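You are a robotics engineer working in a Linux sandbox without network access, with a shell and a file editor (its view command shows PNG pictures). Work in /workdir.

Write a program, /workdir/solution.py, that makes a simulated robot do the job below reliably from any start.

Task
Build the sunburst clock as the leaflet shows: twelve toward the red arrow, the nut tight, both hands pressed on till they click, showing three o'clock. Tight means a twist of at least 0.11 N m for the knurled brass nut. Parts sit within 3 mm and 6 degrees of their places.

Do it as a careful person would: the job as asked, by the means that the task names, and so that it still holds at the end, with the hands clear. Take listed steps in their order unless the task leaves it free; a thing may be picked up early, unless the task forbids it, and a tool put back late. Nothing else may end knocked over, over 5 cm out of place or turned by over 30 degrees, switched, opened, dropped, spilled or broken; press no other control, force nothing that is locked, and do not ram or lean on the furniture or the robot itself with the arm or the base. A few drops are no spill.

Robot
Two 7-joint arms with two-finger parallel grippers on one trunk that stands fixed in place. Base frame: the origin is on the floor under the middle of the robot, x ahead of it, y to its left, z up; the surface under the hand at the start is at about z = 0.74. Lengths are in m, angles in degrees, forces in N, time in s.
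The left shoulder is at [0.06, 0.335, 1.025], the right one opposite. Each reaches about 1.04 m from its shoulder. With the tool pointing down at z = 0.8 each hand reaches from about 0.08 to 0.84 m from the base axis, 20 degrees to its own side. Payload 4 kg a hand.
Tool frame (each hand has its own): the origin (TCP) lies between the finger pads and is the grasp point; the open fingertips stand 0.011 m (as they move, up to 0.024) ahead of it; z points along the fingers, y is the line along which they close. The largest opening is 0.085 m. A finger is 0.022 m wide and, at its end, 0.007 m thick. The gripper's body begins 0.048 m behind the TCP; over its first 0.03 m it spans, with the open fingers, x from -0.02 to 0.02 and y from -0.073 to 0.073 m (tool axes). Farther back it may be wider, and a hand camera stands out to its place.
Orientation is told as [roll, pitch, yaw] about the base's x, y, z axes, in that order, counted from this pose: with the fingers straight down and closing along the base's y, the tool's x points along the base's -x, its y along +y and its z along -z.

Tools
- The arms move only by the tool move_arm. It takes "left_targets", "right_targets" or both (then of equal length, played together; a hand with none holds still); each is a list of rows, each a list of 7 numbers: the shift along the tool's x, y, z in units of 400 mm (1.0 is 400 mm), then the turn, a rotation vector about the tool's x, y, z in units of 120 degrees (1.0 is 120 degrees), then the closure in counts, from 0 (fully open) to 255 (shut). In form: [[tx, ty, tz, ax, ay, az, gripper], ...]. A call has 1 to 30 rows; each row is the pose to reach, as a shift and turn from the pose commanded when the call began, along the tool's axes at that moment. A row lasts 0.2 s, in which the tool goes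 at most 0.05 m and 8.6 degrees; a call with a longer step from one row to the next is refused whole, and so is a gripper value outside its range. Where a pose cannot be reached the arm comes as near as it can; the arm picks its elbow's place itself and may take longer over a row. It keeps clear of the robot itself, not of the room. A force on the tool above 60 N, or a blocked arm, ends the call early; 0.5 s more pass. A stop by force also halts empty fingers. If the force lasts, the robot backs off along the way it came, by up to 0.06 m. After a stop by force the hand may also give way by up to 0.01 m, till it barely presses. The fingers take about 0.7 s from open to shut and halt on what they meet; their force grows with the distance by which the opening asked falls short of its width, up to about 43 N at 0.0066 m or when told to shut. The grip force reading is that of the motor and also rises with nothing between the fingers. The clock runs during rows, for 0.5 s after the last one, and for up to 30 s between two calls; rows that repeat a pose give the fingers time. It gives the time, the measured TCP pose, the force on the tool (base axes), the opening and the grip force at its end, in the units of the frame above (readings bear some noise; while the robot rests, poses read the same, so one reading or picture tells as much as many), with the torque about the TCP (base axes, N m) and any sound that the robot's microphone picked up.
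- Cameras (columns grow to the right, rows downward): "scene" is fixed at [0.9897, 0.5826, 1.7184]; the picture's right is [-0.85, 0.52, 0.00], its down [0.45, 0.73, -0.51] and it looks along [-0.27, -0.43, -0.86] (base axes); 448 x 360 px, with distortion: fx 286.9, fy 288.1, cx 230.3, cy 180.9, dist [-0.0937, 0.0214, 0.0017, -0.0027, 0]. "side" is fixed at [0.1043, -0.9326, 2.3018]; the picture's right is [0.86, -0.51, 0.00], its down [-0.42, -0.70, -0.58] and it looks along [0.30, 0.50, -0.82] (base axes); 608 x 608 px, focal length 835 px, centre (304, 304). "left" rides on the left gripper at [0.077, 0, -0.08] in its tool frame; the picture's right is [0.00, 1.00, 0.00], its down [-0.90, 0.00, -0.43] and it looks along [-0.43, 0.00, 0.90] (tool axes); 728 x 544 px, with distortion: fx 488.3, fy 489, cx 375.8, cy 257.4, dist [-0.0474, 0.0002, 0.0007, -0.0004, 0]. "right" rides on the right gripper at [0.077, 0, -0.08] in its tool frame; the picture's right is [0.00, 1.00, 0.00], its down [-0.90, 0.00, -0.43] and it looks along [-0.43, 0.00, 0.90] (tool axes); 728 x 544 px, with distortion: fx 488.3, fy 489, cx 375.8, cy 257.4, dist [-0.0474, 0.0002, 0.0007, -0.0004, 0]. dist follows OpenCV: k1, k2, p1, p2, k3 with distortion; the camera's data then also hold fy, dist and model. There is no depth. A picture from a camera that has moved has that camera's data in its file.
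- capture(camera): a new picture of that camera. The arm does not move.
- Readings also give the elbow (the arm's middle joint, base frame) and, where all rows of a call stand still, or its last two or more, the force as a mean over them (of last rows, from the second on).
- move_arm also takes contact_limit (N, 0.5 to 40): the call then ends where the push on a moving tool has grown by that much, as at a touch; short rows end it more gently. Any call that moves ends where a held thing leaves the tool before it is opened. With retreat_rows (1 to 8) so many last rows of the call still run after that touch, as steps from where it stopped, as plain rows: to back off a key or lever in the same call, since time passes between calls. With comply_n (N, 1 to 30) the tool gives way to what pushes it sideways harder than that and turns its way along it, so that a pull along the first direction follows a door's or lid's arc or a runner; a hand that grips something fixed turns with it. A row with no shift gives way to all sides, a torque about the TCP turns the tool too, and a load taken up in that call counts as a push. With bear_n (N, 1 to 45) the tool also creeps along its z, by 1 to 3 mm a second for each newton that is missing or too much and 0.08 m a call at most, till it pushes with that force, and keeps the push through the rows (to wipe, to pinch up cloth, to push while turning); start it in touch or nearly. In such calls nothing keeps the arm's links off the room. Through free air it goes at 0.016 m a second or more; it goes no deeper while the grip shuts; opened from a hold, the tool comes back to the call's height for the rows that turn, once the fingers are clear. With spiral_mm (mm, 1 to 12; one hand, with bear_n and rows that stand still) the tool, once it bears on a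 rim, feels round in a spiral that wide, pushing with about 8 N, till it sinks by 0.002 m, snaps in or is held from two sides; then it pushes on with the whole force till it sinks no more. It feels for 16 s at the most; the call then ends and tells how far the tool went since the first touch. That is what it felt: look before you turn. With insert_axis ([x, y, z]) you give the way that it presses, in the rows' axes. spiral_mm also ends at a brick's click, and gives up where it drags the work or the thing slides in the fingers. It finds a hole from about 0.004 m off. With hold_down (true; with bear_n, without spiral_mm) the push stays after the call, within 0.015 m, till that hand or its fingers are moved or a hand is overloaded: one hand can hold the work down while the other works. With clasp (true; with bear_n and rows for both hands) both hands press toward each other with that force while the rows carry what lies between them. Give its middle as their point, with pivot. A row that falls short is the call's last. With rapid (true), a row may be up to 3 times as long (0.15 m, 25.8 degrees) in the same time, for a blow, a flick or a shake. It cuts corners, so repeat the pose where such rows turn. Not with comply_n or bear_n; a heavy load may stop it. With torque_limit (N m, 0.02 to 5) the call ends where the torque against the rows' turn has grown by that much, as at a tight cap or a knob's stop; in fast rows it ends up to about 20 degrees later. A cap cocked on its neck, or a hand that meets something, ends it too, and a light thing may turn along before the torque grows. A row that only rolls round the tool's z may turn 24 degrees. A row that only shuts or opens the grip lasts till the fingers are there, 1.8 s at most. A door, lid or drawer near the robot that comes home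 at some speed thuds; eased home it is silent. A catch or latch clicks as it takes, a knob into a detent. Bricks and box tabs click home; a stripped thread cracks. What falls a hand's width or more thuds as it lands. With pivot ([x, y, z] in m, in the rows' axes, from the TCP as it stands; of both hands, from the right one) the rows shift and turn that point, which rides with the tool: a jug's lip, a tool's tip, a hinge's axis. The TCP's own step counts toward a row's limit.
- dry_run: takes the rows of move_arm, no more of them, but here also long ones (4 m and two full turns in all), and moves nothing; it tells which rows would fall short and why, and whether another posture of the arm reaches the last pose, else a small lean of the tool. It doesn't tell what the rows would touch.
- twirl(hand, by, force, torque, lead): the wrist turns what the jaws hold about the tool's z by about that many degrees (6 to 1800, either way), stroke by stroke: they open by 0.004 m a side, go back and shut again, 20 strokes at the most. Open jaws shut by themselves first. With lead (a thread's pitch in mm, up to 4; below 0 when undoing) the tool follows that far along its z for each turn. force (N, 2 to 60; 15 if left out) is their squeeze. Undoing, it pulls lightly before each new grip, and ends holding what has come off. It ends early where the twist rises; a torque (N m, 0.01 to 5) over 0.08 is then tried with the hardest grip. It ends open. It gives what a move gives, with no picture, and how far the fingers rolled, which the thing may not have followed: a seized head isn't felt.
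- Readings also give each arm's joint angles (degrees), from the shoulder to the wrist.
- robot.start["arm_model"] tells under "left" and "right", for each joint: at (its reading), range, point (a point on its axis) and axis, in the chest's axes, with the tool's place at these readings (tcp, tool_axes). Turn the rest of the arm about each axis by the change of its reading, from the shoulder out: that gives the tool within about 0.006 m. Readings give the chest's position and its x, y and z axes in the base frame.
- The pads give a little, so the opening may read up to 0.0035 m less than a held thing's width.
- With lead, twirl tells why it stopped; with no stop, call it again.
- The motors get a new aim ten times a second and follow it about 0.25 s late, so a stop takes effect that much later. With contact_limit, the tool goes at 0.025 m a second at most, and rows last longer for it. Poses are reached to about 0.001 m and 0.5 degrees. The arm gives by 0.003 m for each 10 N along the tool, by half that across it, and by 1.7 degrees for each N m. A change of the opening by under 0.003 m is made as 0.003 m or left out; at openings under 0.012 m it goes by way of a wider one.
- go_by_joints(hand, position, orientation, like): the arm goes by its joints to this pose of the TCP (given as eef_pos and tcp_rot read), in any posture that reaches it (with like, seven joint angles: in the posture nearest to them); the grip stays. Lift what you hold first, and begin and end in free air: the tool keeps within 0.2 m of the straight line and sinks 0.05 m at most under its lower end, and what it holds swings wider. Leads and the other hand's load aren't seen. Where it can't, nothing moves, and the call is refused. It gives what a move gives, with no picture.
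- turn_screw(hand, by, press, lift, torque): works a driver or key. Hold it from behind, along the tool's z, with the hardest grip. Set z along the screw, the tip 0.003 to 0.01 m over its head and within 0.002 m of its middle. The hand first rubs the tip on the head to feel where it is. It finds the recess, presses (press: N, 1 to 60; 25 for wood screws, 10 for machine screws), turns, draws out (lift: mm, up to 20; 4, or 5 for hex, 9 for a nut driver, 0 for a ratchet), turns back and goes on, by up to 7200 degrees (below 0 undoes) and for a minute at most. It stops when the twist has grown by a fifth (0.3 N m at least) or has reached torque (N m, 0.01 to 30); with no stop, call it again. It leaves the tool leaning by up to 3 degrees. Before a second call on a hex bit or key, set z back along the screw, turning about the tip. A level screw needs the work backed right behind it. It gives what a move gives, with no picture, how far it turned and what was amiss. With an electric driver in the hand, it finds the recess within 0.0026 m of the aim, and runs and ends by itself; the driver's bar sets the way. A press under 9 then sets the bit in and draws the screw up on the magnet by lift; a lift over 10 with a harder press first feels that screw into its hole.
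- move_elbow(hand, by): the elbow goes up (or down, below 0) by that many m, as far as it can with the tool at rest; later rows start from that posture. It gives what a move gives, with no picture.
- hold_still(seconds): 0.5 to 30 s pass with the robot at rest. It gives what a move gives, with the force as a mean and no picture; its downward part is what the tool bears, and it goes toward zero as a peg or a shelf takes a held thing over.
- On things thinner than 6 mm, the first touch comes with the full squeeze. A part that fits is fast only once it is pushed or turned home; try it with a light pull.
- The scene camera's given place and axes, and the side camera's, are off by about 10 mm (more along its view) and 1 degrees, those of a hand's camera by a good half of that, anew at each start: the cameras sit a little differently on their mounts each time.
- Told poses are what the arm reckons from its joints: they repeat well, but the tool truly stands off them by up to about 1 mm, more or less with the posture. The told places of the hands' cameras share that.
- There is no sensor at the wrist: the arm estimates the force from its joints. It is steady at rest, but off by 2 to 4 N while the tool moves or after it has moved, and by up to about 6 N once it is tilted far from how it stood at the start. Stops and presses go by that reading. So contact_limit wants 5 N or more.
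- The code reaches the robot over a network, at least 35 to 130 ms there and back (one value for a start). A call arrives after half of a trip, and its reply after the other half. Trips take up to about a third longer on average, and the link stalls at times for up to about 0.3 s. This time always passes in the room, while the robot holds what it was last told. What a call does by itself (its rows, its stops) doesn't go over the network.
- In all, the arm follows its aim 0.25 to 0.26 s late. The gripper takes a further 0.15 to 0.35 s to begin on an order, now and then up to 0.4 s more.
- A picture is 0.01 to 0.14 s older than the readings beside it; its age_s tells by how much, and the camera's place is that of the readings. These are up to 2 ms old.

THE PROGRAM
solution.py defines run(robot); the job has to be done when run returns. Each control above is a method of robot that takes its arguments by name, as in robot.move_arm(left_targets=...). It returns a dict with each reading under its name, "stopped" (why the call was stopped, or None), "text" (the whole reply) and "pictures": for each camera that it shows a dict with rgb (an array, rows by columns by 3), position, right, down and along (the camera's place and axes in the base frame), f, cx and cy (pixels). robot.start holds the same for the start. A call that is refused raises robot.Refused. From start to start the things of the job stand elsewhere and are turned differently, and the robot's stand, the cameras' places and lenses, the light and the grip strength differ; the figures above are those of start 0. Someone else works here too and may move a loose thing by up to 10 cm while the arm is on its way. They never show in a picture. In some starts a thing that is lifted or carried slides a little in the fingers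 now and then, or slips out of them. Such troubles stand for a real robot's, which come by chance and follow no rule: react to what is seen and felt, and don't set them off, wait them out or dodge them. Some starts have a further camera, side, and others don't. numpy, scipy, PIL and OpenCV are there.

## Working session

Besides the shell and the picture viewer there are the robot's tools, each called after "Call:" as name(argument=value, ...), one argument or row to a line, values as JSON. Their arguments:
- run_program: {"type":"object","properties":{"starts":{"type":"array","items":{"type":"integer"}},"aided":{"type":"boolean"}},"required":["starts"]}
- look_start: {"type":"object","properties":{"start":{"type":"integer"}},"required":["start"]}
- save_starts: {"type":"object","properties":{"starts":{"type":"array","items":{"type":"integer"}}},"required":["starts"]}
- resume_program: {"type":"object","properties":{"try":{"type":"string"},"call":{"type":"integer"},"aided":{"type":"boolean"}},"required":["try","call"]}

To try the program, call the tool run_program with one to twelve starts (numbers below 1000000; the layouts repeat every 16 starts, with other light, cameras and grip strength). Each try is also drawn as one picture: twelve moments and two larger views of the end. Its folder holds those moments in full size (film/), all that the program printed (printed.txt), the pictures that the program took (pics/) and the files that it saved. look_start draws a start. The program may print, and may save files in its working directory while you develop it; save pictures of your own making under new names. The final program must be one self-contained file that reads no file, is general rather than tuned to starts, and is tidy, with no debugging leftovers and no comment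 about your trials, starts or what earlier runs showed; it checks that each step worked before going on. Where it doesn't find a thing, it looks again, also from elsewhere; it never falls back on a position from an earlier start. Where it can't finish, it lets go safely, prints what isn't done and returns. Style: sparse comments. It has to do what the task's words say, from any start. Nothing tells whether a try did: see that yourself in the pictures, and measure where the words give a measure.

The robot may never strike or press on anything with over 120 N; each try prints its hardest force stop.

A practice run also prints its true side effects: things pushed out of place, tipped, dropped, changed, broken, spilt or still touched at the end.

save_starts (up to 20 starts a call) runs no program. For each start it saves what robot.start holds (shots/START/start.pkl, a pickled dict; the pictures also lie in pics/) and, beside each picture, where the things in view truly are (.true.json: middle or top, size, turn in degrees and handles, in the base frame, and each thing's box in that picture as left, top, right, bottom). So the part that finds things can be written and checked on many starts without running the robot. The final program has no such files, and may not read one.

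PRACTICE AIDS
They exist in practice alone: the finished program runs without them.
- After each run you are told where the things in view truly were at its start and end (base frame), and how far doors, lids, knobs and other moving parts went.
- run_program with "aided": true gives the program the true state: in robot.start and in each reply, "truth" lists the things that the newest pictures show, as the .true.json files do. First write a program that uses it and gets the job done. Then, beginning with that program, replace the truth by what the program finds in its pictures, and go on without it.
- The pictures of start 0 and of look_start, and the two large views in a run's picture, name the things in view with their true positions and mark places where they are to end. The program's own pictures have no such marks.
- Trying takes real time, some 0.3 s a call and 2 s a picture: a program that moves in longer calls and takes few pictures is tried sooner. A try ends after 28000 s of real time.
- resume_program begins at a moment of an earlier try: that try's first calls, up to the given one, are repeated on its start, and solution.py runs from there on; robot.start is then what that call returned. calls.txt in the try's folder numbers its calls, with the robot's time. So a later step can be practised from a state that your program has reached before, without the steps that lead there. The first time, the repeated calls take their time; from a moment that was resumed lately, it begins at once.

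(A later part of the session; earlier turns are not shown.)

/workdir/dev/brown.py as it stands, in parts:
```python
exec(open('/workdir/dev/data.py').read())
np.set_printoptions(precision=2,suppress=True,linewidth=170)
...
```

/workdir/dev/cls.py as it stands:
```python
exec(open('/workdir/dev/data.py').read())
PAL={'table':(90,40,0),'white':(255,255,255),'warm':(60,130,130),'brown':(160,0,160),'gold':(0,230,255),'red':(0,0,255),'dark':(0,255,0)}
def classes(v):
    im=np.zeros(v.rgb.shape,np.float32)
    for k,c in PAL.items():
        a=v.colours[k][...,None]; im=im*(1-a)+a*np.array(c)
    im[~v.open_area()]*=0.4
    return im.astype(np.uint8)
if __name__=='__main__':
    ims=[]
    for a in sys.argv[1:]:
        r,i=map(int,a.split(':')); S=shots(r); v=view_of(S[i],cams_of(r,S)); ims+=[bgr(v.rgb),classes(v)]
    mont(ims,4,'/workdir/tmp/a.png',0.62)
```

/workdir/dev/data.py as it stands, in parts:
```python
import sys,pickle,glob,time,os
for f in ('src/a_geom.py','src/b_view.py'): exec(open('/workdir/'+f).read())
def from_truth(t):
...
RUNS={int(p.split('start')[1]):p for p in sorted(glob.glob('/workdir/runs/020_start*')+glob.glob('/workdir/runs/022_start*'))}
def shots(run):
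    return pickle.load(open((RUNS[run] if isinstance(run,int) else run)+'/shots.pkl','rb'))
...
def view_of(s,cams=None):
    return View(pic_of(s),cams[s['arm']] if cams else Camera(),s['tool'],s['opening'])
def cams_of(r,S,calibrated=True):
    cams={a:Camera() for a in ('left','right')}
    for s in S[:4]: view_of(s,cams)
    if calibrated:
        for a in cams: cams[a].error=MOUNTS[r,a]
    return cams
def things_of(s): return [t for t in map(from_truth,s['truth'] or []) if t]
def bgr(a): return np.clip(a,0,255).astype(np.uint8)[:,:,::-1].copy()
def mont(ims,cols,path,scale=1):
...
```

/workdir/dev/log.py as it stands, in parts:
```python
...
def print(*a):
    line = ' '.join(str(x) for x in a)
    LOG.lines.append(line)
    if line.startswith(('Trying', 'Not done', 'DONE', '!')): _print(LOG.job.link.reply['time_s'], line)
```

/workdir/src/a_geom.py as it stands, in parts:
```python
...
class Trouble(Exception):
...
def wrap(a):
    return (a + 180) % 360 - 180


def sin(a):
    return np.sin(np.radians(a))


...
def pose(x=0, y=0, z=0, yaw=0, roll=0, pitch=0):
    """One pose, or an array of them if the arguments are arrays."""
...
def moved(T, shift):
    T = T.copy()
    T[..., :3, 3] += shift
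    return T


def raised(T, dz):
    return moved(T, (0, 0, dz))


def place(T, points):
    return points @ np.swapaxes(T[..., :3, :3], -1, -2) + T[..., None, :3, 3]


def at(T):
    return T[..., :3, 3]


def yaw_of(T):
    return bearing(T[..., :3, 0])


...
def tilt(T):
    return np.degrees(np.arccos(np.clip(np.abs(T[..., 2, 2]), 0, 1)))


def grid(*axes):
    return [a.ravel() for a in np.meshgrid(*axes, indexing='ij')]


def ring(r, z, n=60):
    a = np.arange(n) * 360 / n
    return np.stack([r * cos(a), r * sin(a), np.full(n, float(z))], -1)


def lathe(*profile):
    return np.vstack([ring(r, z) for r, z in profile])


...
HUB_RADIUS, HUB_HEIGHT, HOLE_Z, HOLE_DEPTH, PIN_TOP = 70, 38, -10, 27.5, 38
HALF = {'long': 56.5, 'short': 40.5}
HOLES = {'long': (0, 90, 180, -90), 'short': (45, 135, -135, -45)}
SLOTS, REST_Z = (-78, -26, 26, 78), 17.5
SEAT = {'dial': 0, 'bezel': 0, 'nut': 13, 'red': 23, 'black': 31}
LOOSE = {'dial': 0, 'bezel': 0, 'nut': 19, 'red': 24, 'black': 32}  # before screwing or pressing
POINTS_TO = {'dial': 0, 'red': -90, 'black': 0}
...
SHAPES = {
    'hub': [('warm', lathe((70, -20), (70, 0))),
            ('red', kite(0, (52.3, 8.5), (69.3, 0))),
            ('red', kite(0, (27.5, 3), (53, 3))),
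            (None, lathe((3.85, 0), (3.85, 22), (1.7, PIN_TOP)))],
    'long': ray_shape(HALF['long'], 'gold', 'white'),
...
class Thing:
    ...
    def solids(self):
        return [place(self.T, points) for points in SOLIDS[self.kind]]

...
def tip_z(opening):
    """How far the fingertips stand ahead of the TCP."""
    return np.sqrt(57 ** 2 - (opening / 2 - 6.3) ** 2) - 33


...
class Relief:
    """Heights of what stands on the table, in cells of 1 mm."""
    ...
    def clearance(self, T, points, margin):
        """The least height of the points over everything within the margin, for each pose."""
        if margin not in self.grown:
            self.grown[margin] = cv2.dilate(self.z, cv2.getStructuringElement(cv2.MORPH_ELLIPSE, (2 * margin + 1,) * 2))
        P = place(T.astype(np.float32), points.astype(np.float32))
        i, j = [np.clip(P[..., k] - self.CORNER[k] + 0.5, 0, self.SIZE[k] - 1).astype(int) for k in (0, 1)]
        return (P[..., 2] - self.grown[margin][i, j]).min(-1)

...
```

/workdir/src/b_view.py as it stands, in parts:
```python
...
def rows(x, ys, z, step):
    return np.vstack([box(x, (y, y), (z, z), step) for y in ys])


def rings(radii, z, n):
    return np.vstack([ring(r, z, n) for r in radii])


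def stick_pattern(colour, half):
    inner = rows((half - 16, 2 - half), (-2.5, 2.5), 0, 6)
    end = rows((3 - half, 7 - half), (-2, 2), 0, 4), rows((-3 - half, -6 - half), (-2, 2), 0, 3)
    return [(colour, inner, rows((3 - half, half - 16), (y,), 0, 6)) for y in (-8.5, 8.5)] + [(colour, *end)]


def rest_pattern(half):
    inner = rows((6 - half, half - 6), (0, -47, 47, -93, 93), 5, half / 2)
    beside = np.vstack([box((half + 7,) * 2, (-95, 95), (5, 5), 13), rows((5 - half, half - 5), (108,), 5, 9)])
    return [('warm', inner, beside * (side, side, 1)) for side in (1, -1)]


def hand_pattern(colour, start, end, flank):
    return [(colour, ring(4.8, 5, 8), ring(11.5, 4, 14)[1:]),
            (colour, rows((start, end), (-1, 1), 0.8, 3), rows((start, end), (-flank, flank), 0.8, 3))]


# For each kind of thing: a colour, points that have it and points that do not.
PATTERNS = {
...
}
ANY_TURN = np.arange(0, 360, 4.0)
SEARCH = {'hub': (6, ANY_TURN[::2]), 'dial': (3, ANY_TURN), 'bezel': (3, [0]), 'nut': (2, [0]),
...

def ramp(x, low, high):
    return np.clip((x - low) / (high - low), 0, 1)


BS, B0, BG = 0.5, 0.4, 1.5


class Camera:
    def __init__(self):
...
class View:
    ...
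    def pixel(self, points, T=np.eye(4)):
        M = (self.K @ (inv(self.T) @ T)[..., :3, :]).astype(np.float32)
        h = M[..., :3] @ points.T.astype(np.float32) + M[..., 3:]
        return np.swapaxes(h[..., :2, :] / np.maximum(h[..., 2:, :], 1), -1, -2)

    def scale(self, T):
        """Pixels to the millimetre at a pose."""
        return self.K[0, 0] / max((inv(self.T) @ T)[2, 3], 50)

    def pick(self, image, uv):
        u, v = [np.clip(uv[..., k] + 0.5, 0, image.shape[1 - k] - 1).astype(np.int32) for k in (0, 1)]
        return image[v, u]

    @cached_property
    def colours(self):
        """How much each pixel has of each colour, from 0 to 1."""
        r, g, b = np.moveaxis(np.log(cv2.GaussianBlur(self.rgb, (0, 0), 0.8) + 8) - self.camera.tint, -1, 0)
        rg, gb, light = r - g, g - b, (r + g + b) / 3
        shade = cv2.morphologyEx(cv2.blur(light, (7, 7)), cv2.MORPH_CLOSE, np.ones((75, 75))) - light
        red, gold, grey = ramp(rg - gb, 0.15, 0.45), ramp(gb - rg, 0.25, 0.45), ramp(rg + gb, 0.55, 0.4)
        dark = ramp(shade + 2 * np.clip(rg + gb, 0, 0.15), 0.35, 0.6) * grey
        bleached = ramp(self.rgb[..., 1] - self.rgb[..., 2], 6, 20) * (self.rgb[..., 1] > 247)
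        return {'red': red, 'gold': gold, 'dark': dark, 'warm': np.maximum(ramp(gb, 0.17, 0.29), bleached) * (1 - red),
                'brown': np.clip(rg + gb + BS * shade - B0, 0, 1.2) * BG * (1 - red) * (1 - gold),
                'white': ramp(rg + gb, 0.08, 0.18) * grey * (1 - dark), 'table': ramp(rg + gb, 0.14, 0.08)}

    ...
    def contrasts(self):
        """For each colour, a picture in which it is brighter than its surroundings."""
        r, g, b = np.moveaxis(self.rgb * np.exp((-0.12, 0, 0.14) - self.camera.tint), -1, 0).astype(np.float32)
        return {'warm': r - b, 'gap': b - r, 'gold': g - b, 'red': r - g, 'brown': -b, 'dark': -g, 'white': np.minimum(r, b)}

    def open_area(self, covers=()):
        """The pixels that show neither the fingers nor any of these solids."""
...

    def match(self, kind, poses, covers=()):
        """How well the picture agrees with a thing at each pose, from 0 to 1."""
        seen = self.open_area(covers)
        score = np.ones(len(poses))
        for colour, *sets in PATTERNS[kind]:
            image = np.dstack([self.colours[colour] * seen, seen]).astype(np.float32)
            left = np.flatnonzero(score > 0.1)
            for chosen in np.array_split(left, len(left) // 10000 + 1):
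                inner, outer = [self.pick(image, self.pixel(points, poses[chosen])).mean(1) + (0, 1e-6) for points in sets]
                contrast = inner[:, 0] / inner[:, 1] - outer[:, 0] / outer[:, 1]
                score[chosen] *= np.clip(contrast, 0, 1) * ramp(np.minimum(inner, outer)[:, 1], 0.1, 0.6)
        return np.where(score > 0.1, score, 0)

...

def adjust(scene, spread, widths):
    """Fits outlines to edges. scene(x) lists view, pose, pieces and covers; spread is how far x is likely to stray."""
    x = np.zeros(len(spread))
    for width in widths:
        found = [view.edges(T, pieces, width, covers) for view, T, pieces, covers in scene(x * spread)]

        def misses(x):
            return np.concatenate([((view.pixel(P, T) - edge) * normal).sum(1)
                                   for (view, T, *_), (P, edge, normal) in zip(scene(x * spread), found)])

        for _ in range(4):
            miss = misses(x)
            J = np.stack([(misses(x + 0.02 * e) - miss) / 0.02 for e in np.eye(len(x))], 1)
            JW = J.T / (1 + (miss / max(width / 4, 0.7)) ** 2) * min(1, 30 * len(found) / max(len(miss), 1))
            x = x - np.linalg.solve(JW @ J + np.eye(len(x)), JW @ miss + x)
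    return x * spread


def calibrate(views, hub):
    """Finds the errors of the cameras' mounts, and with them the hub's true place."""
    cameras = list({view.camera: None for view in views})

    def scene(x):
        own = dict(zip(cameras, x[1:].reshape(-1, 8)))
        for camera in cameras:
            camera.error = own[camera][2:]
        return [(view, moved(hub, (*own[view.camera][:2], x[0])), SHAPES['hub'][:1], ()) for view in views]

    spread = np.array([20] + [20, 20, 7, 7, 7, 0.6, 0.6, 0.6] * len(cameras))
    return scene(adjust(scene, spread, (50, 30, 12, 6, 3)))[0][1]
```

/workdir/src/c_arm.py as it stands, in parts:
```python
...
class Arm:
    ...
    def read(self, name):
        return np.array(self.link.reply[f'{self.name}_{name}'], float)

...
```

```bash
cd /workdir; python3 - <<'EOF'
s=open('src/b_view.py').read()
s=s.replace("BS, B0, BG = 0.5, 0.4, 1.5\n\n\n","")
a=s.index("        red, gold, grey ="); b=s.index("    @cached_property\n    def contrasts")
s=s[:a]+'''        grain = cv2.blur(np.abs(cv2.GaussianBlur(light, (0, 0), 2) - light), (7, 7))
        bleached = ramp(self.rgb[..., 1] - self.rgb[..., 2], 6, 20) * (self.rgb[..., 1] > 247)
        red, gold, grey = ramp(rg - gb, 0.15, 0.45), ramp(gb - rg, 0.25, 0.45), ramp(rg + gb, 0.55, 0.4)
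        warm = np.maximum(ramp(gb, 0.17, 0.29), bleached) * (1 - red)
        dark = ramp(shade + 2 * np.clip(rg + gb, 0, 0.15), 0.35, 0.6) * grey
        return {'red': red, 'gold': gold, 'dark': dark, 'warm': warm, 'braid': warm * ramp(grain, 0.012, 0.03),
                'brown': 5 * ramp(rg + gb, 0.4, 1.4) * (1 - red) * (1 - gold),  # only its contrast tells it from wood
                'white': ramp(rg + gb, 0.08, 0.18) * grey * (1 - dark), 'table': ramp(rg + gb, 0.14, 0.08)}

'''+s[b:]
a=s.index("    def match("); b=s.index("def adjust(")
s=s[:a]+'''    def match(self, pattern, poses, covers=()):
        """How well the picture agrees with the pattern at each pose, from 0 to about 1."""
        seen = self.open_area(covers)
        score = np.ones(len(poses))
        for colour, *sets in pattern:
            image = np.dstack([self.colours[colour] * seen, seen]).astype(np.float32)
            left = np.flatnonzero(score > 0.1)
            for chosen in np.array_split(left, len(left) // 10000 + 1):
                inner, outer = [self.pick(image, self.pixel(points, poses[chosen])).mean(1) + (0, 1e-6) for points in sets]
                contrast = inner[:, 0] / inner[:, 1] - outer[:, 0] / outer[:, 1]
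                score[chosen] *= np.interp(contrast, (0, 1, 3), (0, 1, 1.1)) * ramp(np.minimum(inner, outer)[:, 1], 0.1, 0.6)
        return np.where(score > 0.1, score, 0)

    def best(self, pattern, poses, covers=()):
        poses = poses.reshape(-1, 4, 4)
        score = self.match(pattern, poses, covers)
        good = poses[score >= 0.97 * score.max()]
        return score.max(), good[norm(good - good.mean(0), axis=(1, 2)).argmin()]

    def search(self, kind, z, covers=(), area=WORK_AREA):
        """Scores and poses of the things of a kind that seem to lie at that height."""
        step, turns, enough = SEARCH[kind]
        colour, inner, _ = PATTERNS[kind][0]
        x, y = grid(*[np.arange(*span, step) for span in area])
        uv = self.pixel(np.c_[x, y, np.full(len(x), z + inner[0, 2])])
        hit = self.pick(self.colours[colour] * self.open_area(covers), uv) > 0.6
        poses = (pose(x[hit], y[hit], z)[:, None] @ pose(yaw=turns) @ pose(*-inner[0, :2])).reshape(-1, 4, 4)
        score = self.match(PATTERNS[kind], poses, covers)
        found = []
        while len(found) < 6 and score.size and score.max() > enough / 2:
            first = poses[score.argmax()]
            T = self.refine(SHAPES[kind], first, FLAT, covers)
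            found.append((max(score.max(), *self.match(PATTERNS[kind], T[None], covers)), T))
            score[norm(at(poses) - at(first), axis=1) < 6 * step] = 0
        return [(score, T) for score, T in found if score > enough]

    def edges(self, pieces, T, width, covers=()):
        """For each piece: the points of its outline that are in sight, their normals, and the edges near them."""
        for k, (colour, points) in enumerate(pieces):
            if colour is None:
                continue
            uv = self.pixel(points, T)
            hull = cv2.convexHull(np.ascontiguousarray(uv), returnPoints=False)[:, 0]
            hull = np.r_[hull, hull[0]]
            sides = np.diff(uv[hull], axis=0)
            length = np.r_[0, np.cumsum(norm(sides, axis=1))]
            along = np.arange(0, length[-1], max(2.5, length[-1] / 200))
            P = np.stack([np.interp(along, length, axis) for axis in points[hull].T], -1)
            tangent = sides[np.searchsorted(length, along, 'right') - 1]
            tangent /= norm(tangent, axis=1)[:, None]
            normal = tangent[:, ::-1] * (1, -1)

            offsets = np.arange(-width - 2, width + 2.1, 0.5)
            lines = self.pixel(P, T)[:, None] + offsets[:, None] * normal[:, None]
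            profile = sum(cv2.remap(self.contrasts[colour], np.float32(lines + s * tangent[:, None]), None, cv2.INTER_LINEAR)
                          for s in (-1, 0, 1)) / 3
            fall = -2 * gaussian_filter1d(profile, 1.6, order=1, mode='nearest')
            others = [place(T, p) for j, (c, p) in enumerate(pieces) if j > k or j < k and c == colour]
            seen = self.pick(self.open_area([*covers, *others]), lines)
            i, j = np.arange(len(P)), (fall * seen)[:, 4:-4].argmax(1) + 4
            a, b, c = fall[i, j - 1], fall[i, j], fall[i, j + 1]
            edge = lines[i, j] + normal * (0.25 * (a - c) / np.minimum(a - 2 * b + c, -1e-6))[:, None]
            edge[(b < a) | (b < c) | (b < 3) | ~seen[i, j]] = np.nan
            yield np.c_[P, normal, edge][seen[:, len(offsets) // 2]]

    def agreement(self, pieces, T):
        """The share of the outline along which an edge runs, for the piece that fits worst."""
        near = 0.6 * self.scale(T)
        shares = [np.mean(norm(self.pixel(e[:, :3], T) - e[:, 5:], axis=1) < near)
                  for e in self.edges(pieces, T, 2 * near) if len(e) > 25]
        return min(shares, default=0)

    def refine(self, pieces, T, spread, covers=(), reach=4, pivot=None):
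        """The pose near T at which the outline fits best; it strays along and about the axes of the pivot."""
        pivot = T if pivot is None else pivot

        def scene(x):
            return [(self, pieces, pivot @ pose(*x) @ inv(pivot) @ T)]

        widths = np.geomspace(max(reach * self.scale(T), 3), 2.5, 3)
        return scene(adjust(scene, np.array(spread), widths, covers))[0][2]


def adjust(scene, spread, widths, covers=()):
    """Fits outlines to edges. scene(x) lists views with pieces and poses; spread is how far x is likely to stray."""
    x = np.zeros(len(spread))
    for width in widths:
        found = [np.vstack(list(view.edges(pieces, T, width, covers))) for view, pieces, T in scene(x * spread)]
        found = [e[np.isfinite(e[:, 5])] for e in found]

        def misses(x):
            return np.concatenate([((view.pixel(e[:, :3], T) - e[:, 5:]) * e[:, 3:5]).sum(1)
                                   for (view, _, T), e in zip(scene(x * spread), found)])

        for _ in range(4):
            miss = misses(x)
            J = np.stack([(misses(x + 0.02 * e) - miss) / 0.02 for e in np.eye(len(x))], 1)
            JW = J.T / (1 + (miss / max(width / 4, 0.7)) ** 2) * min(1, 30 * len(found) / max(len(miss), 1))
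            x = x - np.linalg.solve(JW @ J + np.eye(len(x)), JW @ miss + x)
    return x * spread


'''+s[s.index("def calibrate("):]
s=s.replace("(view, moved(hub, (*own[view.camera][:2], x[0])), SHAPES['hub'][:1], ())","(view, SHAPES['hub'][:1], moved(hub, (*own[view.camera][:2], x[0])))").replace("(50, 30, 12, 6, 3)))[0][1]","(50, 30, 12, 6, 3)))[0][2]")
a=s.index("# For each kind of thing"); b=s.index("def ramp(")
s=s[:a]+'''def cap_points(half, r):
    return ring(r, 0, 10) + (half - 6.5, 0, 0)


# For each kind of thing: colours, each with points that have it and points that do not.
PATTERNS = {
    'hub': [('warm', rings((25, 47, 64), -1, 16)[::-1], ring(80, -9, 36)),
            ('red', rows((32, 62), (0,), 0, 5), rows((32, 62), (-13, 13), 0, 10))],
    'rim': [('warm', rings((61, 66), 0, 24), ring(80, -5, 48))],
    'dial': [('gold', rings((10, 14), 8, 10), ring(25, 5, 16)),
             ('white', ring(30, 3, 16), ring(13, 8, 8)),
             ('red', rows((47, 50), (-1, 1), 3, 3), rows((48, 48), (-11, 11), 3, 1))],
    'bezel': [('braid', rings((61, 66), 6, 24), rings((50, 77), 6, 24))],
    'nut': [('warm', rings((7.5, 9.5), 5, 10), ring(16, 4, 16))],
    'red': hand_pattern('red', 15, 29, 8),
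    'black': hand_pattern('dark', 20, 42, 7),
    'long': [*stick_pattern('gold', HALF['long']), ('white', cap_points(HALF['long'], 3.5), rows((-63, 30), (0,), 0, 50))],
    'short': [('red', cap_points(HALF['short'], 3.5), cap_points(HALF['short'], 13)), *stick_pattern('brown', HALF['short'])],
    'long rest': rest_pattern(49),
    'short rest': rest_pattern(33),
}
ANY_TURN = np.arange(0, 360, 4.0)
# The step and the turns of a search, and the score that is enough.
SEARCH = {'hub': (6, ANY_TURN, 0.3), 'long rest': (6, ANY_TURN[:45], 0.35), 'short rest': (6, ANY_TURN[:45], 0.35),
          'dial': (3, ANY_TURN, 0.4), 'bezel': (3, [0], 0.5), 'long': (2.5, ANY_TURN, 0.4), 'short': (2, ANY_TURN, 0.4),
          'nut': (2, [0], 0.7), 'red': (1.5, ANY_TURN, 0.6), 'black': (2, ANY_TURN, 0.68)}
WORK_AREA = (430, 1000), (-650, 650)
FLAT = (5, 5, 0, 5, 0, 0)  # how far a pose may stray in x, y, z, yaw, roll and pitch


'''+s[b:]
open('src/b_view.py','w').write(s)
EOF
cat > src/d_bench.py <<'EOF'


# ---------------------------------------------------------------- what is where

KIT = {'long rest': 1, 'short rest': 1, 'dial': 1, 'bezel': 1, 'long': 4, 'short': 4, 'nut': 1, 'red': 1, 'black': 1}
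SAG = 2.5  # of a ray in its hole


class Bench:
    def __init__(self):
        self.table = 740.0
        self.hub = None
        self.loose = []    # what lies about, the rays' rests included
        self.fitted = {}   # what sits on the hub: rays by the angle of their hole, other parts by kind
        self.fast = set()  # what is screwed or pressed tight
        self.bare = np.zeros(Relief.SIZE, bool)

    def home(self, key):
        if key in SEAT:
            return self.hub.T @ pose(z=(SEAT if key in self.fast else LOOSE)[key], yaw=POINTS_TO.get(key, 0))
        return self.hub.T @ pose(yaw=key) @ pose(HUB_RADIUS - HOLE_DEPTH + HALF[RAY_FOR[key]], 0, HOLE_Z)

    def misfit(self, key):
        """A fitted part's pose, counted from its place."""
        return inv(self.home(key)) @ self.fitted[key].T

    def relief(self, *without, more=()):
        things = [self.hub, *self.loose, *self.fitted.values(), *more]
        return Relief([t for t in things if t and t not in without], self.table)

    def lying(self, kind):
        return [t for t in self.loose if t.kind == kind]

    def lacking(self, kind):
        return KIT[kind] - sum(t.kind == kind for t in [*self.loose, *self.fitted.values()])

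    def in_slot(self, T):
        for rest in self.lying('long rest') + self.lying('short rest'):
            x, y, _ = at(inv(rest.T) @ T)
            if abs(x) < 20 and np.abs(np.subtract(SLOTS, y)).min() < 9 and abs(sin(yaw_of(T) - yaw_of(rest.T))) < 0.12:
                return True
        return False

    def covers(self, *without):
        """The known solids that could be mistaken for a part; a part may lie on the flat ones."""
        return [points for t in [self.hub, *self.fitted.values(), *self.loose] if t not in without and 'rest' not in t.kind
                for points in t.solids()[t.kind in ('hub', 'dial'):]]

    def sightings(self, views, kind, *without, area=WORK_AREA):
        """Poses of the unknown things of a kind that the views show, the surest first."""
        covers = self.covers(*without) + (self.hub.solids() if 'rest' in kind else [])
        z = self.table + (REST_Z if kind in HALF else 0)
        found = [(score - norm(at(view.T) - at(T)) / 3000, view, T) for view in views
                 for level in ((z, z + HUB_HEIGHT) if kind in ('dial', 'bezel') else (z,))
                 for score, T in view.search(kind, level, covers, area)]
        relief, poses = self.relief(*without), []
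        for _, view, T in sorted(found, key=lambda f: -f[0]):
            T = self.lay(view, kind, T, relief, covers)
            if all(norm((at(T) - at(other))[:2]) > 12 for other in poses):
                poses.append(T)
        return poses

    def lay(self, view, kind, T, relief, covers):
        """Moves a pose along the line of sight to where the thing is borne."""
        if 'rest' in kind or kind in HALF and self.in_slot(T):
            return T
        sight = at(T) - at(view.T)
        heights = self.table + np.arange(70, -0.1, -0.5) + 6.7 * (kind in HALF)
        poses = moved(np.tile(T, (len(heights), 1, 1)), sight * (heights[:, None] - T[2, 3]) / sight[2])
        foot = rows((-15, 15), (0,), -6.7, 3) if kind in HALF else ring(40 if kind == 'bezel' else 0, 0, 12)
        T = poses[np.argmax(relief.clearance(poses, foot, 0) < 0.1)]
        perched = foot[0, 2] + T[2, 3] > self.table + 1
        return view.refine(SHAPES[kind], T, (5, 5, 8, 5, 0, 10) if perched and kind in HALF else FLAT, covers)

    def take_stock(self, views):
        self.loose = []
        for kind in KIT:
            if self.lacking(kind):
                self.loose += [Thing(kind, T) for T in self.sightings(views, kind)[:self.lacking(kind)]]
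        cells = np.c_[np.argwhere(np.ones(Relief.SIZE)) + Relief.CORNER, np.full(self.bare.size, self.table)]
        for view in views:
            table = cv2.medianBlur(np.uint8(view.colours['table'] > 0.5), 21) & view.open_area()
            self.bare |= view.pick(table, view.pixel(cells)).reshape(Relief.SIZE) > 0

    def find_again(self, view, thing, within):
        """Updates the pose of a loose thing and tells whether the view shows it."""
        area = [(c - within - 70, c + within + 70) for c in at(thing.T)[:2]]
        near = [T for T in self.sightings([view], thing.kind, thing, area=area) if norm((at(T) - at(thing.T))[:2]) < within]
        if near:
            T = min(near, key=lambda T: norm(at(T) - at(thing.T))) if thing.kind in HALF else near[0]
            thing.T = pose(*at(T), yaw_of(thing.T)) if thing.kind in ('nut', 'bezel') else T
        return bool(near)

    def check_clock(self, view):
        """Sees where the hub stands and what sits on it."""
        x, y = grid(*[np.arange(-100, 101, 2)] * 2)
        score, T = view.best(PATTERNS['rim'], self.hub.T @ pose(x, y))
        if score < 0.3:
            raise Trouble('the hub is not where it was')
        before = self.hub.T
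        face = [place(T, ring(57, 3))] if 'dial' in self.fitted else []
        if not face:
            T = view.best(PATTERNS['hub'][1:], T @ pose(yaw=np.arange(-45, 46.0)))[1]
        pieces = SHAPES['hub']
        if 'bezel' in self.fitted:
            face = [place(T, lathe((73, -20), (73, 12)))]
            pieces = [(colour, place(inv(before) @ raised(self.home(hole), -SAG), points))
                      for hole in RAY_FOR for colour, points in SHAPES[RAY_FOR[hole]][:1]]
        self.hub.T = view.refine(pieces, T, FLAT, face)
        for thing in self.fitted.values():
            thing.T = self.hub.T @ inv(before) @ thing.T
        for key in [*RAY_FOR, 'dial', 'bezel', 'red', 'black']:
            T = self.see_ray(view, key) if key in RAY_FOR else self.see_part(view, key)
            if T is not None:
                self.fitted[key] = Thing(RAY_FOR.get(key, key), T)
            elif key not in self.fast:
                self.fitted.pop(key, None)

    def see_ray(self, view, hole):
        kind, hub = RAY_FOR[hole], self.hub.solids()
        out, turn = grid(np.arange(-4, 26.0), np.arange(-2, 3))
        poses = self.hub.T @ pose(z=-SAG, yaw=turn) @ inv(self.hub.T) @ self.home(hole) @ pose(out)
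        score, T = view.best(PATTERNS[kind + ' fitted'], poses, hub)
        return view.refine(SHAPES[kind], T, (4, 1, 0, 1, 0, 0), hub) if score > 0.3 else None

    def see_part(self, view, kind):
        if kind == 'bezel':
            score, T = view.best(PATTERNS[kind], self.home(kind) @ pose(*grid(*[np.arange(-6, 7)] * 2)))
            return view.refine(SHAPES[kind][:1], T, (3, 3, 0, 0, 0, 0)) if score > 0.4 else None
        above = [points for key, t in self.fitted.items() if SEAT.get(key, 0) > SEAT[kind] for points in t.solids()]
        pattern = PATTERNS[kind][-1:] if kind in self.fast else PATTERNS[kind]
        score, T = view.best(pattern, self.home(kind) @ pose(*grid((-1, 0, 1), (-1, 0, 1), 0, np.arange(0, 360, 2))), above)
        return view.refine(SHAPES[kind], T, (1, 1, 0, 3, 0, 0), above, reach=2) if score > 0.45 else None

    def find_held(self, view, thing, hold):
        """The pose of a held part in the tool's frame; None if it has slid too far to go on with."""
        grip = view.tool @ pose(z=tip_z(view.opening) - 5)
        T, pieces = view.tool @ hold, SHAPES[thing.kind]
        seen = view.refine(pieces, T, (2, 0.7, 0.7, 1.5, 0.5, 1.5), pivot=grip, reach=5)
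        change = inv(T) @ seen
        if view.agreement(pieces, seen) > 0.4 and norm(at(change)) < 6 and tilt(change) < 4:
            return inv(view.tool) @ seen
EOF
python3 - <<'EOF'
s=open('/workdir/src/a_geom.py').read()
s=s.replace("SLOTS, REST_Z =","RAY_FOR = {hole: kind for kind in HOLES for hole in HOLES[kind]}\nSLOTS, REST_Z =")
open('/workdir/src/a_geom.py','w').write(s)
s=open('/workdir/src/b_view.py').read()
s=s.replace("ANY_TURN = np.arange","""PATTERNS['long fitted'] = [PATTERNS['long'][k] for k in (0, 1, 3)]
PATTERNS['short fitted'] = PATTERNS['short'][:3]
ANY_TURN = np.arange""",1)
open('/workdir/src/b_view.py','w').write(s)
s=open('/workdir/dev/data.py').read()
s=s.replace("'src/b_view.py')","'src/b_view.py','src/d_bench.py')")
s+='''
def err(kind,T,true):
    dy=wrap(yaw_of(T)-yaw_of(true))
    if 'rest' in kind: dy=wrap(2*dy)/2
    if kind in('nut','bezel'): dy=0
    return np.r_[at(T)-at(true),dy]
def bench_of(s):
    b=Bench(); w=s['world']; b.table=w['table']; b.hub=Thing('hub',w['hub'].copy()); b.loose=[Thing(k,T.copy()) for k,T in w['loose']]
    b.fitted={key:Thing(k,T.copy()) for key,(k,T) in w['fitted'].items()}; b.fast=set(w['fast']); return b
def table(R,names='dx dy dz dyaw'):
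    for k in R:
        a=np.array(R[k],float); e=a[:,:4]; d=norm(e[:,:2],axis=1); w=d.argmax()
        print('%-10s n%3d'%(k,len(a)),'mean',e.mean(0),'sd',e.std(0),'xy90/max',np.percentile(d,(90,100)),'at',a[w,4:].astype(int),'yawmax %.1f'%np.abs(e[:,3]).max(),a[np.abs(e[:,3]).argmax(),4:].astype(int))
import collections
np.set_printoptions(precision=2,suppress=True,linewidth=200)
'''
open('/workdir/dev/data.py','w').write(s)
EOF
cat > dev/t_stock.py <<'EOF'
exec(open('/workdir/dev/data.py').read())
R=collections.defaultdict(list)
for r in (map(int,sys.argv[1:]) if sys.argv[1:] else sorted(RUNS)):
    S=shots(r); cams=cams_of(r,S)
    groups=[i for i in range(len(S)-3) if all(s['tag']=='survey' for s in S[i:i+4]) and (i==0 or S[i-1]['tag']!='survey')][:2]
    for i in groups:
        truth=[]
        for s in S[i:i+4]:
            for t in things_of(s):
                if not any(o.kind==t.kind and norm(at(o.T)-at(t.T))<5 for o in truth): truth.append(t)
        b=bench_of(S[i]) if i else Bench()
        b.hub=[t for t in truth if t.kind=='hub'][0]
        t0=time.time(); b.take_stock([view_of(s,cams) for s in S[i:i+4]]); msg=[]
        for t in b.loose:
            c=[o for o in truth if o.kind==t.kind]; o=min(c,key=lambda o:norm(at(o.T)-at(t.T))) if c else None
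            if o is None or norm(at(o.T)-at(t.T))>8: msg.append(('wrong',t.kind,at(t.T).round(),o and at(o.T).round()))
            else: R[t.kind].append([*err(t.kind,t.T,o.T),r,i])
        msg+=[('lacking',k,[at(o.T).round() for o in truth if o.kind==k and k not in HALF]) for k in KIT if b.lacking(k)]
        print(r,i,'%.0fs'%(time.time()-t0),*msg,end='; ')
print(); table(R)
EOF
time python3 dev/t_stock.py
```

```text
0 0 11s; 1 0 9s; 1 67 5s; 2 0 9s; 2 66 4s; 3 0 9s; 3 61 6s; 4 0 11s; 5 0 11s; 5 18 11s; 6 0 11s; 6 64 5s; 7 0 11s; 7 55 9s; 9 0 10s; 9 70 2s; 10 0 11s; 10 64 5s; 11 0 9s; 11 49 9s ('wrong', 'bezel', array([745., 149., 781.]), array([918., -68., 740.])); 12 0 9s; 14 0 10s; 14 64 5s; 15 0 9s; 15 55 6s; 
long rest  n 25 mean [-0.67 -0.21 -0.   -0.09] sd [1.8  1.14 0.   0.89] xy90/max [3.83 5.15] at [1 0] yawmax 2.6 [14  0]
short rest n 25 mean [-0.02 -0.23  0.    0.02] sd [1.1  1.69 0.   0.36] xy90/max [3.33 6.59] at [ 1 67] yawmax 0.8 [9 0]
dial       n 15 mean [-0.2  -0.03  0.   -0.  ] sd [1.22 0.79 0.   0.51] xy90/max [2.27 2.56] at [1 0] yawmax 0.8 [2 0]
bezel      n 15 mean [-0.49  0.02  0.    0.  ] sd [0.55 0.68 0.   0.  ] xy90/max [1.25 1.52] at [15  0] yawmax 0.0 [0 0]
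long       n 60 mean [-0.6  -0.1  -0.    0.06] sd [0.94 1.14 0.   0.49] xy90/max [2.58 3.72] at [1 0] yawmax 1.1 [1 0]
short      n 60 mean [-1.53 -0.25  0.   -0.05] sd [0.73 0.76 0.   0.36] xy90/max [2.74 3.06] at [2 0] yawmax 0.8 [9 0]
nut        n 19 mean [-0.43 -0.1   0.    0.  ] sd [0.91 1.06 0.   0.  ] xy90/max [1.86 3.19] at [1 0] yawmax 0.0 [0 0]
red        n 19 mean [-0.37 -0.39  0.   -0.07] sd [1.17 0.91 0.   0.52] xy90/max [2.54 2.77] at [9 0] yawmax 1.1 [10  0]
black      n 24 mean [-0.34  0.1   0.   -0.1 ] sd [0.79 0.69 0.   0.35] xy90/max [1.63 2.82] at [12  0] yawmax 1.0 [12  0]
real	3m27.751s
user	3m42.688s
sys	0m3.103s
```

```bash
cd /workdir; python3 - <<'EOF'
exec(open('dev/data.py').read())
def feats(v):
    r,g,b=np.moveaxis(np.log(cv2.GaussianBlur(v.rgb,(0,0),0.8)+8)-v.camera.tint,-1,0); light=(r+g+b)/3
    gx,gy=[cv2.Sobel(light,-1,*d)/8 for d in ((1,0),(0,1))]
    a,bb,c=[cv2.blur(x,(9,9)) for x in (gx*gx,gx*gy,gy*gy)]
    low=np.sqrt(np.maximum((a+c)/2-np.sqrt(((a-c)/2)**2+bb*bb),0))
    return low
A=collections.defaultdict(list)
for r in sorted(RUNS):
    S=shots(r); cams=cams_of(r,S)
    for i,s in enumerate(S):
        if s['tag'] not in('survey','inspect','pre','held'): continue
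        th=things_of(s); k={t.kind:t for t in th}
        v=None
        for kind in ('bezel','hub'):
            if kind not in k: continue
            if kind=='hub' and ('dial' not in k or k['dial'].T[2,3]<770 or 'bezel' not in k and s['world'] and 'bezel' in s['world']['fitted'] or 'bezel' in k and k['bezel'].T[2,3]>770): continue
            if kind=='bezel' and i%3: continue
            v=v or view_of(s,cams); uv=v.pixel(rings((61,66),6 if kind=='bezel' else 0,24),k[kind].T); ok=v.pick(v.open_area(),uv)
            if ok.mean()>0.6: A[kind,s['tag']].append(np.percentile(v.pick(feats(v),uv)[ok],(20,50,80)))
for k in sorted(A): a=np.array(A[k])*1000; print(k,len(a),'min',a.min(0),'med',np.median(a,0),'max',a.max(0))
S=shots(11); cams=cams_of(11,S); V=[view_of(s,cams) for s in S[49:53]]
mont([bgr(v.rgb) for v in V[1::2]]+[np.uint8(np.clip(feats(v)*10000,0,255)) for v in V[1::2]],2,'tmp/a.png',0.7)
EOF
```

```text
('bezel', 'held') 10 min [15.19 29.27 43.27] med [19.5  32.77 51.86] max [25.65 45.14 66.41]
('bezel', 'inspect') 53 min [32.28 45.42 56.7 ] med [41.78 53.5  69.63] max [48.93 63.91 83.6 ]
('bezel', 'pre') 16 min [18.77 33.5  45.72] med [25.08 39.45 60.72] max [35.23 53.04 76.84]
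('bezel', 'survey') 22 min [35.57 47.35 60.49] med [47.33 60.16 75.86] max [63.32 75.12 89.14]
('hub', 'held') 13 min [1.04 1.48 3.27] med [1.64 2.68 5.51] max [ 3.2   4.7  21.33]
('hub', 'inspect') 32 min [1.58 2.26 3.18] med [2.21 3.1  4.45] max [3.47 4.37 5.8 ]
('hub', 'pre') 6 min [1.64 2.11 2.97] med [1.93 2.42 3.43] max [2.25 3.1  4.27]
('hub', 'survey') 4 min [3.06 4.8  8.11] med [3.55 5.62 8.56] max [4.27 5.81 9.23]
```

View /workdir/tmp/a.png

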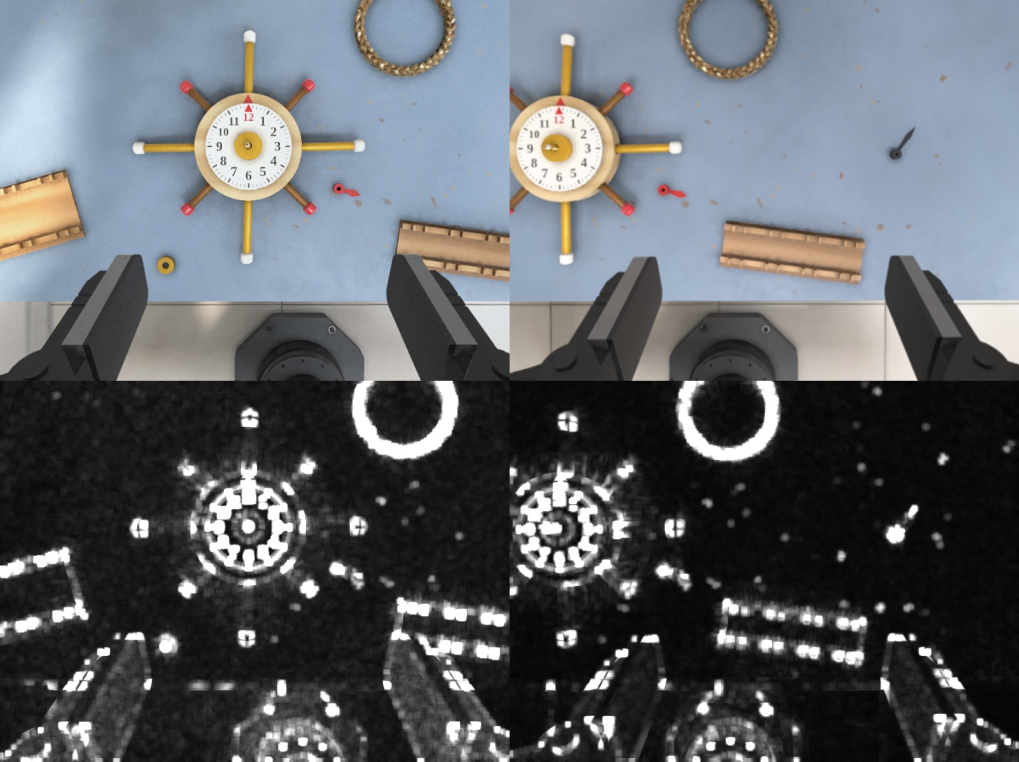

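```bash
cd /workdir; python3 - <<'EOF'
s=open('src/b_view.py').read()
s=s.replace("grain = cv2.blur(np.abs(cv2.GaussianBlur(light, (0, 0), 2) - light), (7, 7))","grain = np.sqrt(np.abs(cv2.cornerMinEigenVal(np.float32(light), 9)))")
s=s.replace("ramp(grain, 0.012, 0.03)","ramp(grain, 0.02, 0.045)")
open('src/b_view.py','w').write(s)
EOF
cat > dev/t_clock.py <<'EOF'
exec(open('/workdir/dev/data.py').read())
R=collections.defaultdict(list); n=0; t0=time.time(); rng=np.random.default_rng(1)
for r in (map(int,sys.argv[1:]) if sys.argv[1:] else sorted(RUNS)):
    S=shots(r); cams=cams_of(r,S)
    for i,s in enumerate(S):
        if s['tag']!='inspect' or not s['world'] or s['opening']<80: continue
        b=bench_of(s); th=things_of(s); hub=[t for t in th if t.kind=='hub']
        if not hub: continue
        hub=hub[0]; b.hub.T=b.hub.T@pose(*rng.normal(0,2,2),0,rng.normal(0,1)); state='bezel' if 'bezel' in b.fitted else 'dial' if 'dial' in b.fitted else 'bare'
        try: b.check_clock(view_of(s,cams)); n+=1
        except Trouble as e: print(r,i,e); continue
        he=err('hub',b.hub.T,hub.T); R['hub/'+state].append([*he,r,i])
        on=[t for t in th if t.kind in KIT and 'rest' not in t.kind and t.T[2,3]>760 and norm((at(t.T)-at(hub.T))[:2])<(125 if t.kind in HALF else 6)]
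        for key,t in b.fitted.items():
            c=[o for o in on if o.kind==t.kind and norm(at(o.T)-at(t.T))<9]
            if not c: print(r,i,'ghost',key); continue
            on.remove(c[0]); e=err(t.kind,t.T,c[0].T); e[:2]-=he[:2]
            if t.kind in HALF: e[:2]=e[:2]@t.T[:2,:2]
            R[t.kind].append([*e,r,i])
        for o in on: print(r,i,'missed',o.kind,at(o.T).round())
table(R); print((time.time()-t0)/n)
EOF
cat > dev/t_pre.py <<'EOF'
exec(open('/workdir/dev/data.py').read())
R=collections.defaultdict(list); n=0; t0=time.time(); rng=np.random.default_rng(1)
for r in (map(int,sys.argv[1:]) if sys.argv[1:] else sorted(RUNS)):
    S=shots(r); cams=cams_of(r,S)
    for i,s in enumerate(S):
        if s['tag'] not in('pre','calib') or not s['world'] or s['opening']>75: continue
        b=bench_of(s); th=things_of(s); p=at(s['tool'])-(0,0,88)
        d=lambda t: abs(norm((at(t.T)-p)[:2])-(63 if t.kind=='bezel' else 0))
        thing=min([t for t in b.loose+list(b.fitted.values()) if 'rest' not in t.kind],key=d)
        if thing not in b.loose: continue
        c=[o for o in th if o.kind==thing.kind and norm(at(o.T)-at(thing.T))<25]
        for t in b.loose: t.T=t.T@pose(*rng.normal(0,1.2,2),0,rng.normal(0,.5))
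        ok=b.find_again(view_of(s,cams),thing,25); n+=1
        if not ok or not c: print(r,i,thing.kind,'found' if ok else 'not found','truth',len(c)); continue
        R[thing.kind].append([*err(thing.kind,thing.T,c[0].T),r,i])
table(R); print((time.time()-t0)/n)
EOF
(python3 dev/t_clock.py > tmp/o1.txt 2>&1 &  python3 dev/t_pre.py > tmp/o2.txt 2>&1; wait); head -c 5000 tmp/o1.txt; head -c 4000 tmp/o2.txt
```

```text
0 63 missed dial [696.  -1. 778.]
0 65 missed dial [696.   0. 778.]
0 67 missed dial [696.   0. 778.]
0 69 missed dial [695.   0. 778.]
0 71 missed dial [695.   0. 778.]
0 73 missed dial [695.   0. 778.]
0 75 missed dial [695.   0. 778.]
0 77 missed dial [695.   0. 778.]
0 79 missed long [699. -99. 766.]
0 79 missed long [596.  -5. 765.]
0 79 missed dial [695.   0. 778.]
0 80 missed dial [695.   0. 778.]
0 83 missed dial [695.   0. 778.]
0 85 missed dial [695.   0. 778.]
0 88 missed dial [695.   0. 778.]
0 90 missed dial [695.   0. 778.]
1 57 missed dial [695.  49. 778.]
1 59 missed dial [694.  50. 778.]
1 60 missed dial [694.  50. 778.]
1 63 missed dial [694.  50. 778.]
1 66 missed dial [695.  50. 778.]
1 72 missed dial [695.  50. 778.]
2 57 missed dial [696.  49. 778.]
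2 59 missed dial [696.  50. 778.]
2 62 missed dial [696.  50. 778.]
2 65 missed dial [695.  50. 778.]
2 71 missed dial [695.  50. 778.]
3 69 missed dial [695.  -1. 778.]
3 71 missed dial [695.  -1. 778.]
3 73 missed dial [695.   0. 778.]
3 75 missed dial [695.   0. 778.]
3 77 missed dial [695.  -1. 778.]
3 79 missed dial [695.  -1. 778.]
3 83 missed dial [695.   0. 778.]
3 84 missed dial [695.   0. 778.]
3 87 missed dial [695.   0. 778.]
3 89 missed dial [695.   0. 778.]
3 90 missed dial [695.   0. 778.]
3 93 missed dial [695.   0. 778.]
3 95 missed dial [695.   0. 778.]
5 74 missed dial [746.  50. 778.]
5 76 missed dial [745.  51. 778.]
5 79 missed dial [745.  51. 778.]
6 55 missed dial [694. -50. 778.]
6 57 missed dial [696. -51. 778.]
6 60 missed dial [696. -51. 778.]
6 63 missed dial [695. -52. 778.]
6 69 missed dial [695. -52. 778.]
7 61 missed dial [696.  51. 778.]
7 64 missed dial [695.  50. 778.]
7 67 missed dial [694.  50. 778.]
7 70 missed dial [694.  50. 778.]
7 76 missed dial [694.  50. 778.]
9 22 missed long [794.  49. 766.]
9 28 missed long [795.  49. 766.]
9 29 missed long [696. -50. 766.]
9 32 missed long [695. -49. 766.]
9 37 missed long [695. -50. 766.]
9 40 missed long [695. -50. 766.]
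9 41 missed long [793.  49. 766.]
9 44 missed long [794.  50. 766.]
9 51 missed long [697. -49. 766.]
9 55 missed dial [695.  50. 778.]
9 57 missed dial [695.  50. 778.]
9 60 missed long [793.  49. 766.]
9 62 missed long [794.  48. 766.]
9 62 missed dial [696.  49. 778.]
9 63 missed long [697. -50. 766.]
9 63 missed dial [696.  49. 778.]
9 66 missed long [697. -50. 766.]
9 66 missed dial [696.  49. 778.]
9 69 missed long [697. -50. 766.]
9 69 missed dial [696.  49. 778.]
9 75 missed long [697. -50. 766.]
9 75 missed dial [696.  49. 778.]
10 55 missed dial [696. -50. 778.]
10 57 missed dial [695. -50. 778.]
10 60 missed dial [695. -50. 778.]
10 63 missed dial [695. -50. 778.]
10 68 missed dial [695. -50. 778.]
12 59 missed dial [695.  49. 778.]
12 62 missed dial [695.  49. 778.]
12 64 missed dial [695.  49. 778.]
12 65 missed dial [695.  49. 778.]
12 68 missed dial [696.  49. 778.]
12 70 missed dial [696.  49. 778.]
14 31 missed long [696.  48. 764.]
14 34 missed long [695.  48. 764.]
14 45 missed long [696.  49. 764.]
14 48 missed long [696.  49. 764.]
14 55 missed long [597. -50. 765.]
14 55 missed dial [696. -50. 778.]
14 57 missed dial [696. -50. 778.]
14 60 missed dial [695. -50. 778.]
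14 63 missed dial [696. -50. 778.]
14 69 missed dial [696. -50. 778.]
hub/bare   n172 mean [-0.09  0.01 -0.   -0.03] sd [0.6  0.52 0.   0.39] xy90/max [1.16 1.96] at [ 5 24] yawmax 1.1 [ 1 44]
long       n1071 mean [-2.14 -0.01  0.19 -0.06] sd [1.17 0.81 0.86 0.76] xy90/max [3.78 5.71] at [ 7 51] yawmax 1.9 [10 43]
short      n776 mean [-0.23 -0.03 -0.22  0.1 ] sd [1.51 0.84 0.79 1.  ] xy90/max [2.47 5.55] at [ 0 69] yawmax 2.7 [ 0 51]
hub/dial   n 32 mean [-0.08  0.07 -0.    0.03] sd [0.55 0.49 0.   0.33] xy90/max [1.12 1.63] at [ 5 62] yawmax 0.8 [ 1 49]
dial       n 63 mean [-0.17 -0.14 -0.   -0.01] sd [0.62 0.52 0.   0.47] xy90/max [1.31 2.1 ] at [ 7 51] yawmax 1.3 [ 1 49]
hub/bezel  n105 mean [ 0.33 -0.39 -0.    0.2 ] sd [0.8  0.87 0.   0.68] xy90/max [1.93 3.97] at [ 0 69] yawmax 3.1 [ 0 79]
bezel      n105 mean [-0.41  0.28 -0.    0.  ] sd [0.87 0.77 0.   0.  ] xy90/max [1.73 3.97] at [ 0 69] yawmax 0.0 [ 0 59]
nut        n 79 mean [-0.21  0.04  0.86  0.  ] sd [1.61 1.87 1.9  0.  ] xy90/max [3.66 5.22] at [12 68] yawmax 0.0 [ 0 63]
red        n 27 mean [-0.48  0.23 -0.   -0.19] sd [0.6  0.49 0.   0.46] xy90/max [1.42 2.01] at [ 0 90] yawmax 1.0 [12 70]
black      n  7 mean [-0.18  0.44  0.14  0.28] sd [0.84 0.67 0.35 0.7 ] xy90/max [1.48 1.69] at [ 0 90] yawmax 1.4 [ 3 93]
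0.37789279588989455
5 60 dial not found truth 1
black      n  6 mean [ 0.01 -0.06  0.   -0.03] sd [0.23 0.5  0.   0.04] xy90/max [0.84 0.85] at [ 9 64] yawmax 0.1 [ 9 64]
long       n 51 mean [-0.76  0.17  0.34 -3.56] sd [ 2.24  0.4   0.23 24.95] xy90/max [ 1.21 16.15] at [ 3 20] yawmax 180.0 [ 3 20]
short      n 53 mean [-0.91 -0.04  0.35  0.01] sd [0.6  0.45 0.24 0.38] xy90/max [1.53 2.47] at [ 5 52] yawmax 1.0 [ 5 52]
dial       n 12 mean [-0.42  0.32  0.   -0.04] sd [0.54 0.5  0.   0.46] xy90/max [1.42 1.46] at [10 44] yawmax 0.8 [12 47]
bezel      n 14 mean [-0.11 -0.27  0.    0.  ] sd [0.38 0.43 0.   0.  ] xy90/max [0.95 1.04] at [11 47] yawmax 0.0 [ 0 57]
nut        n 12 mean [0.02 0.16 0.   0.  ] sd [0.68 0.37 0.   0.  ] xy90/max [0.98 1.74] at [ 5 72] yawmax 0.0 [ 0 61]
red        n 11 mean [-0.16 -0.04  0.    0.01] sd [0.79 0.53 0.   0.58] xy90/max [1.27 1.86] at [ 5 77] yawmax 1.1 [12 60]
0.1892004281282425
```

```bash
cd /workdir; python3 dev/cls.py 3:20 5:60 0:69 9:22
```

```text
(no output)
```

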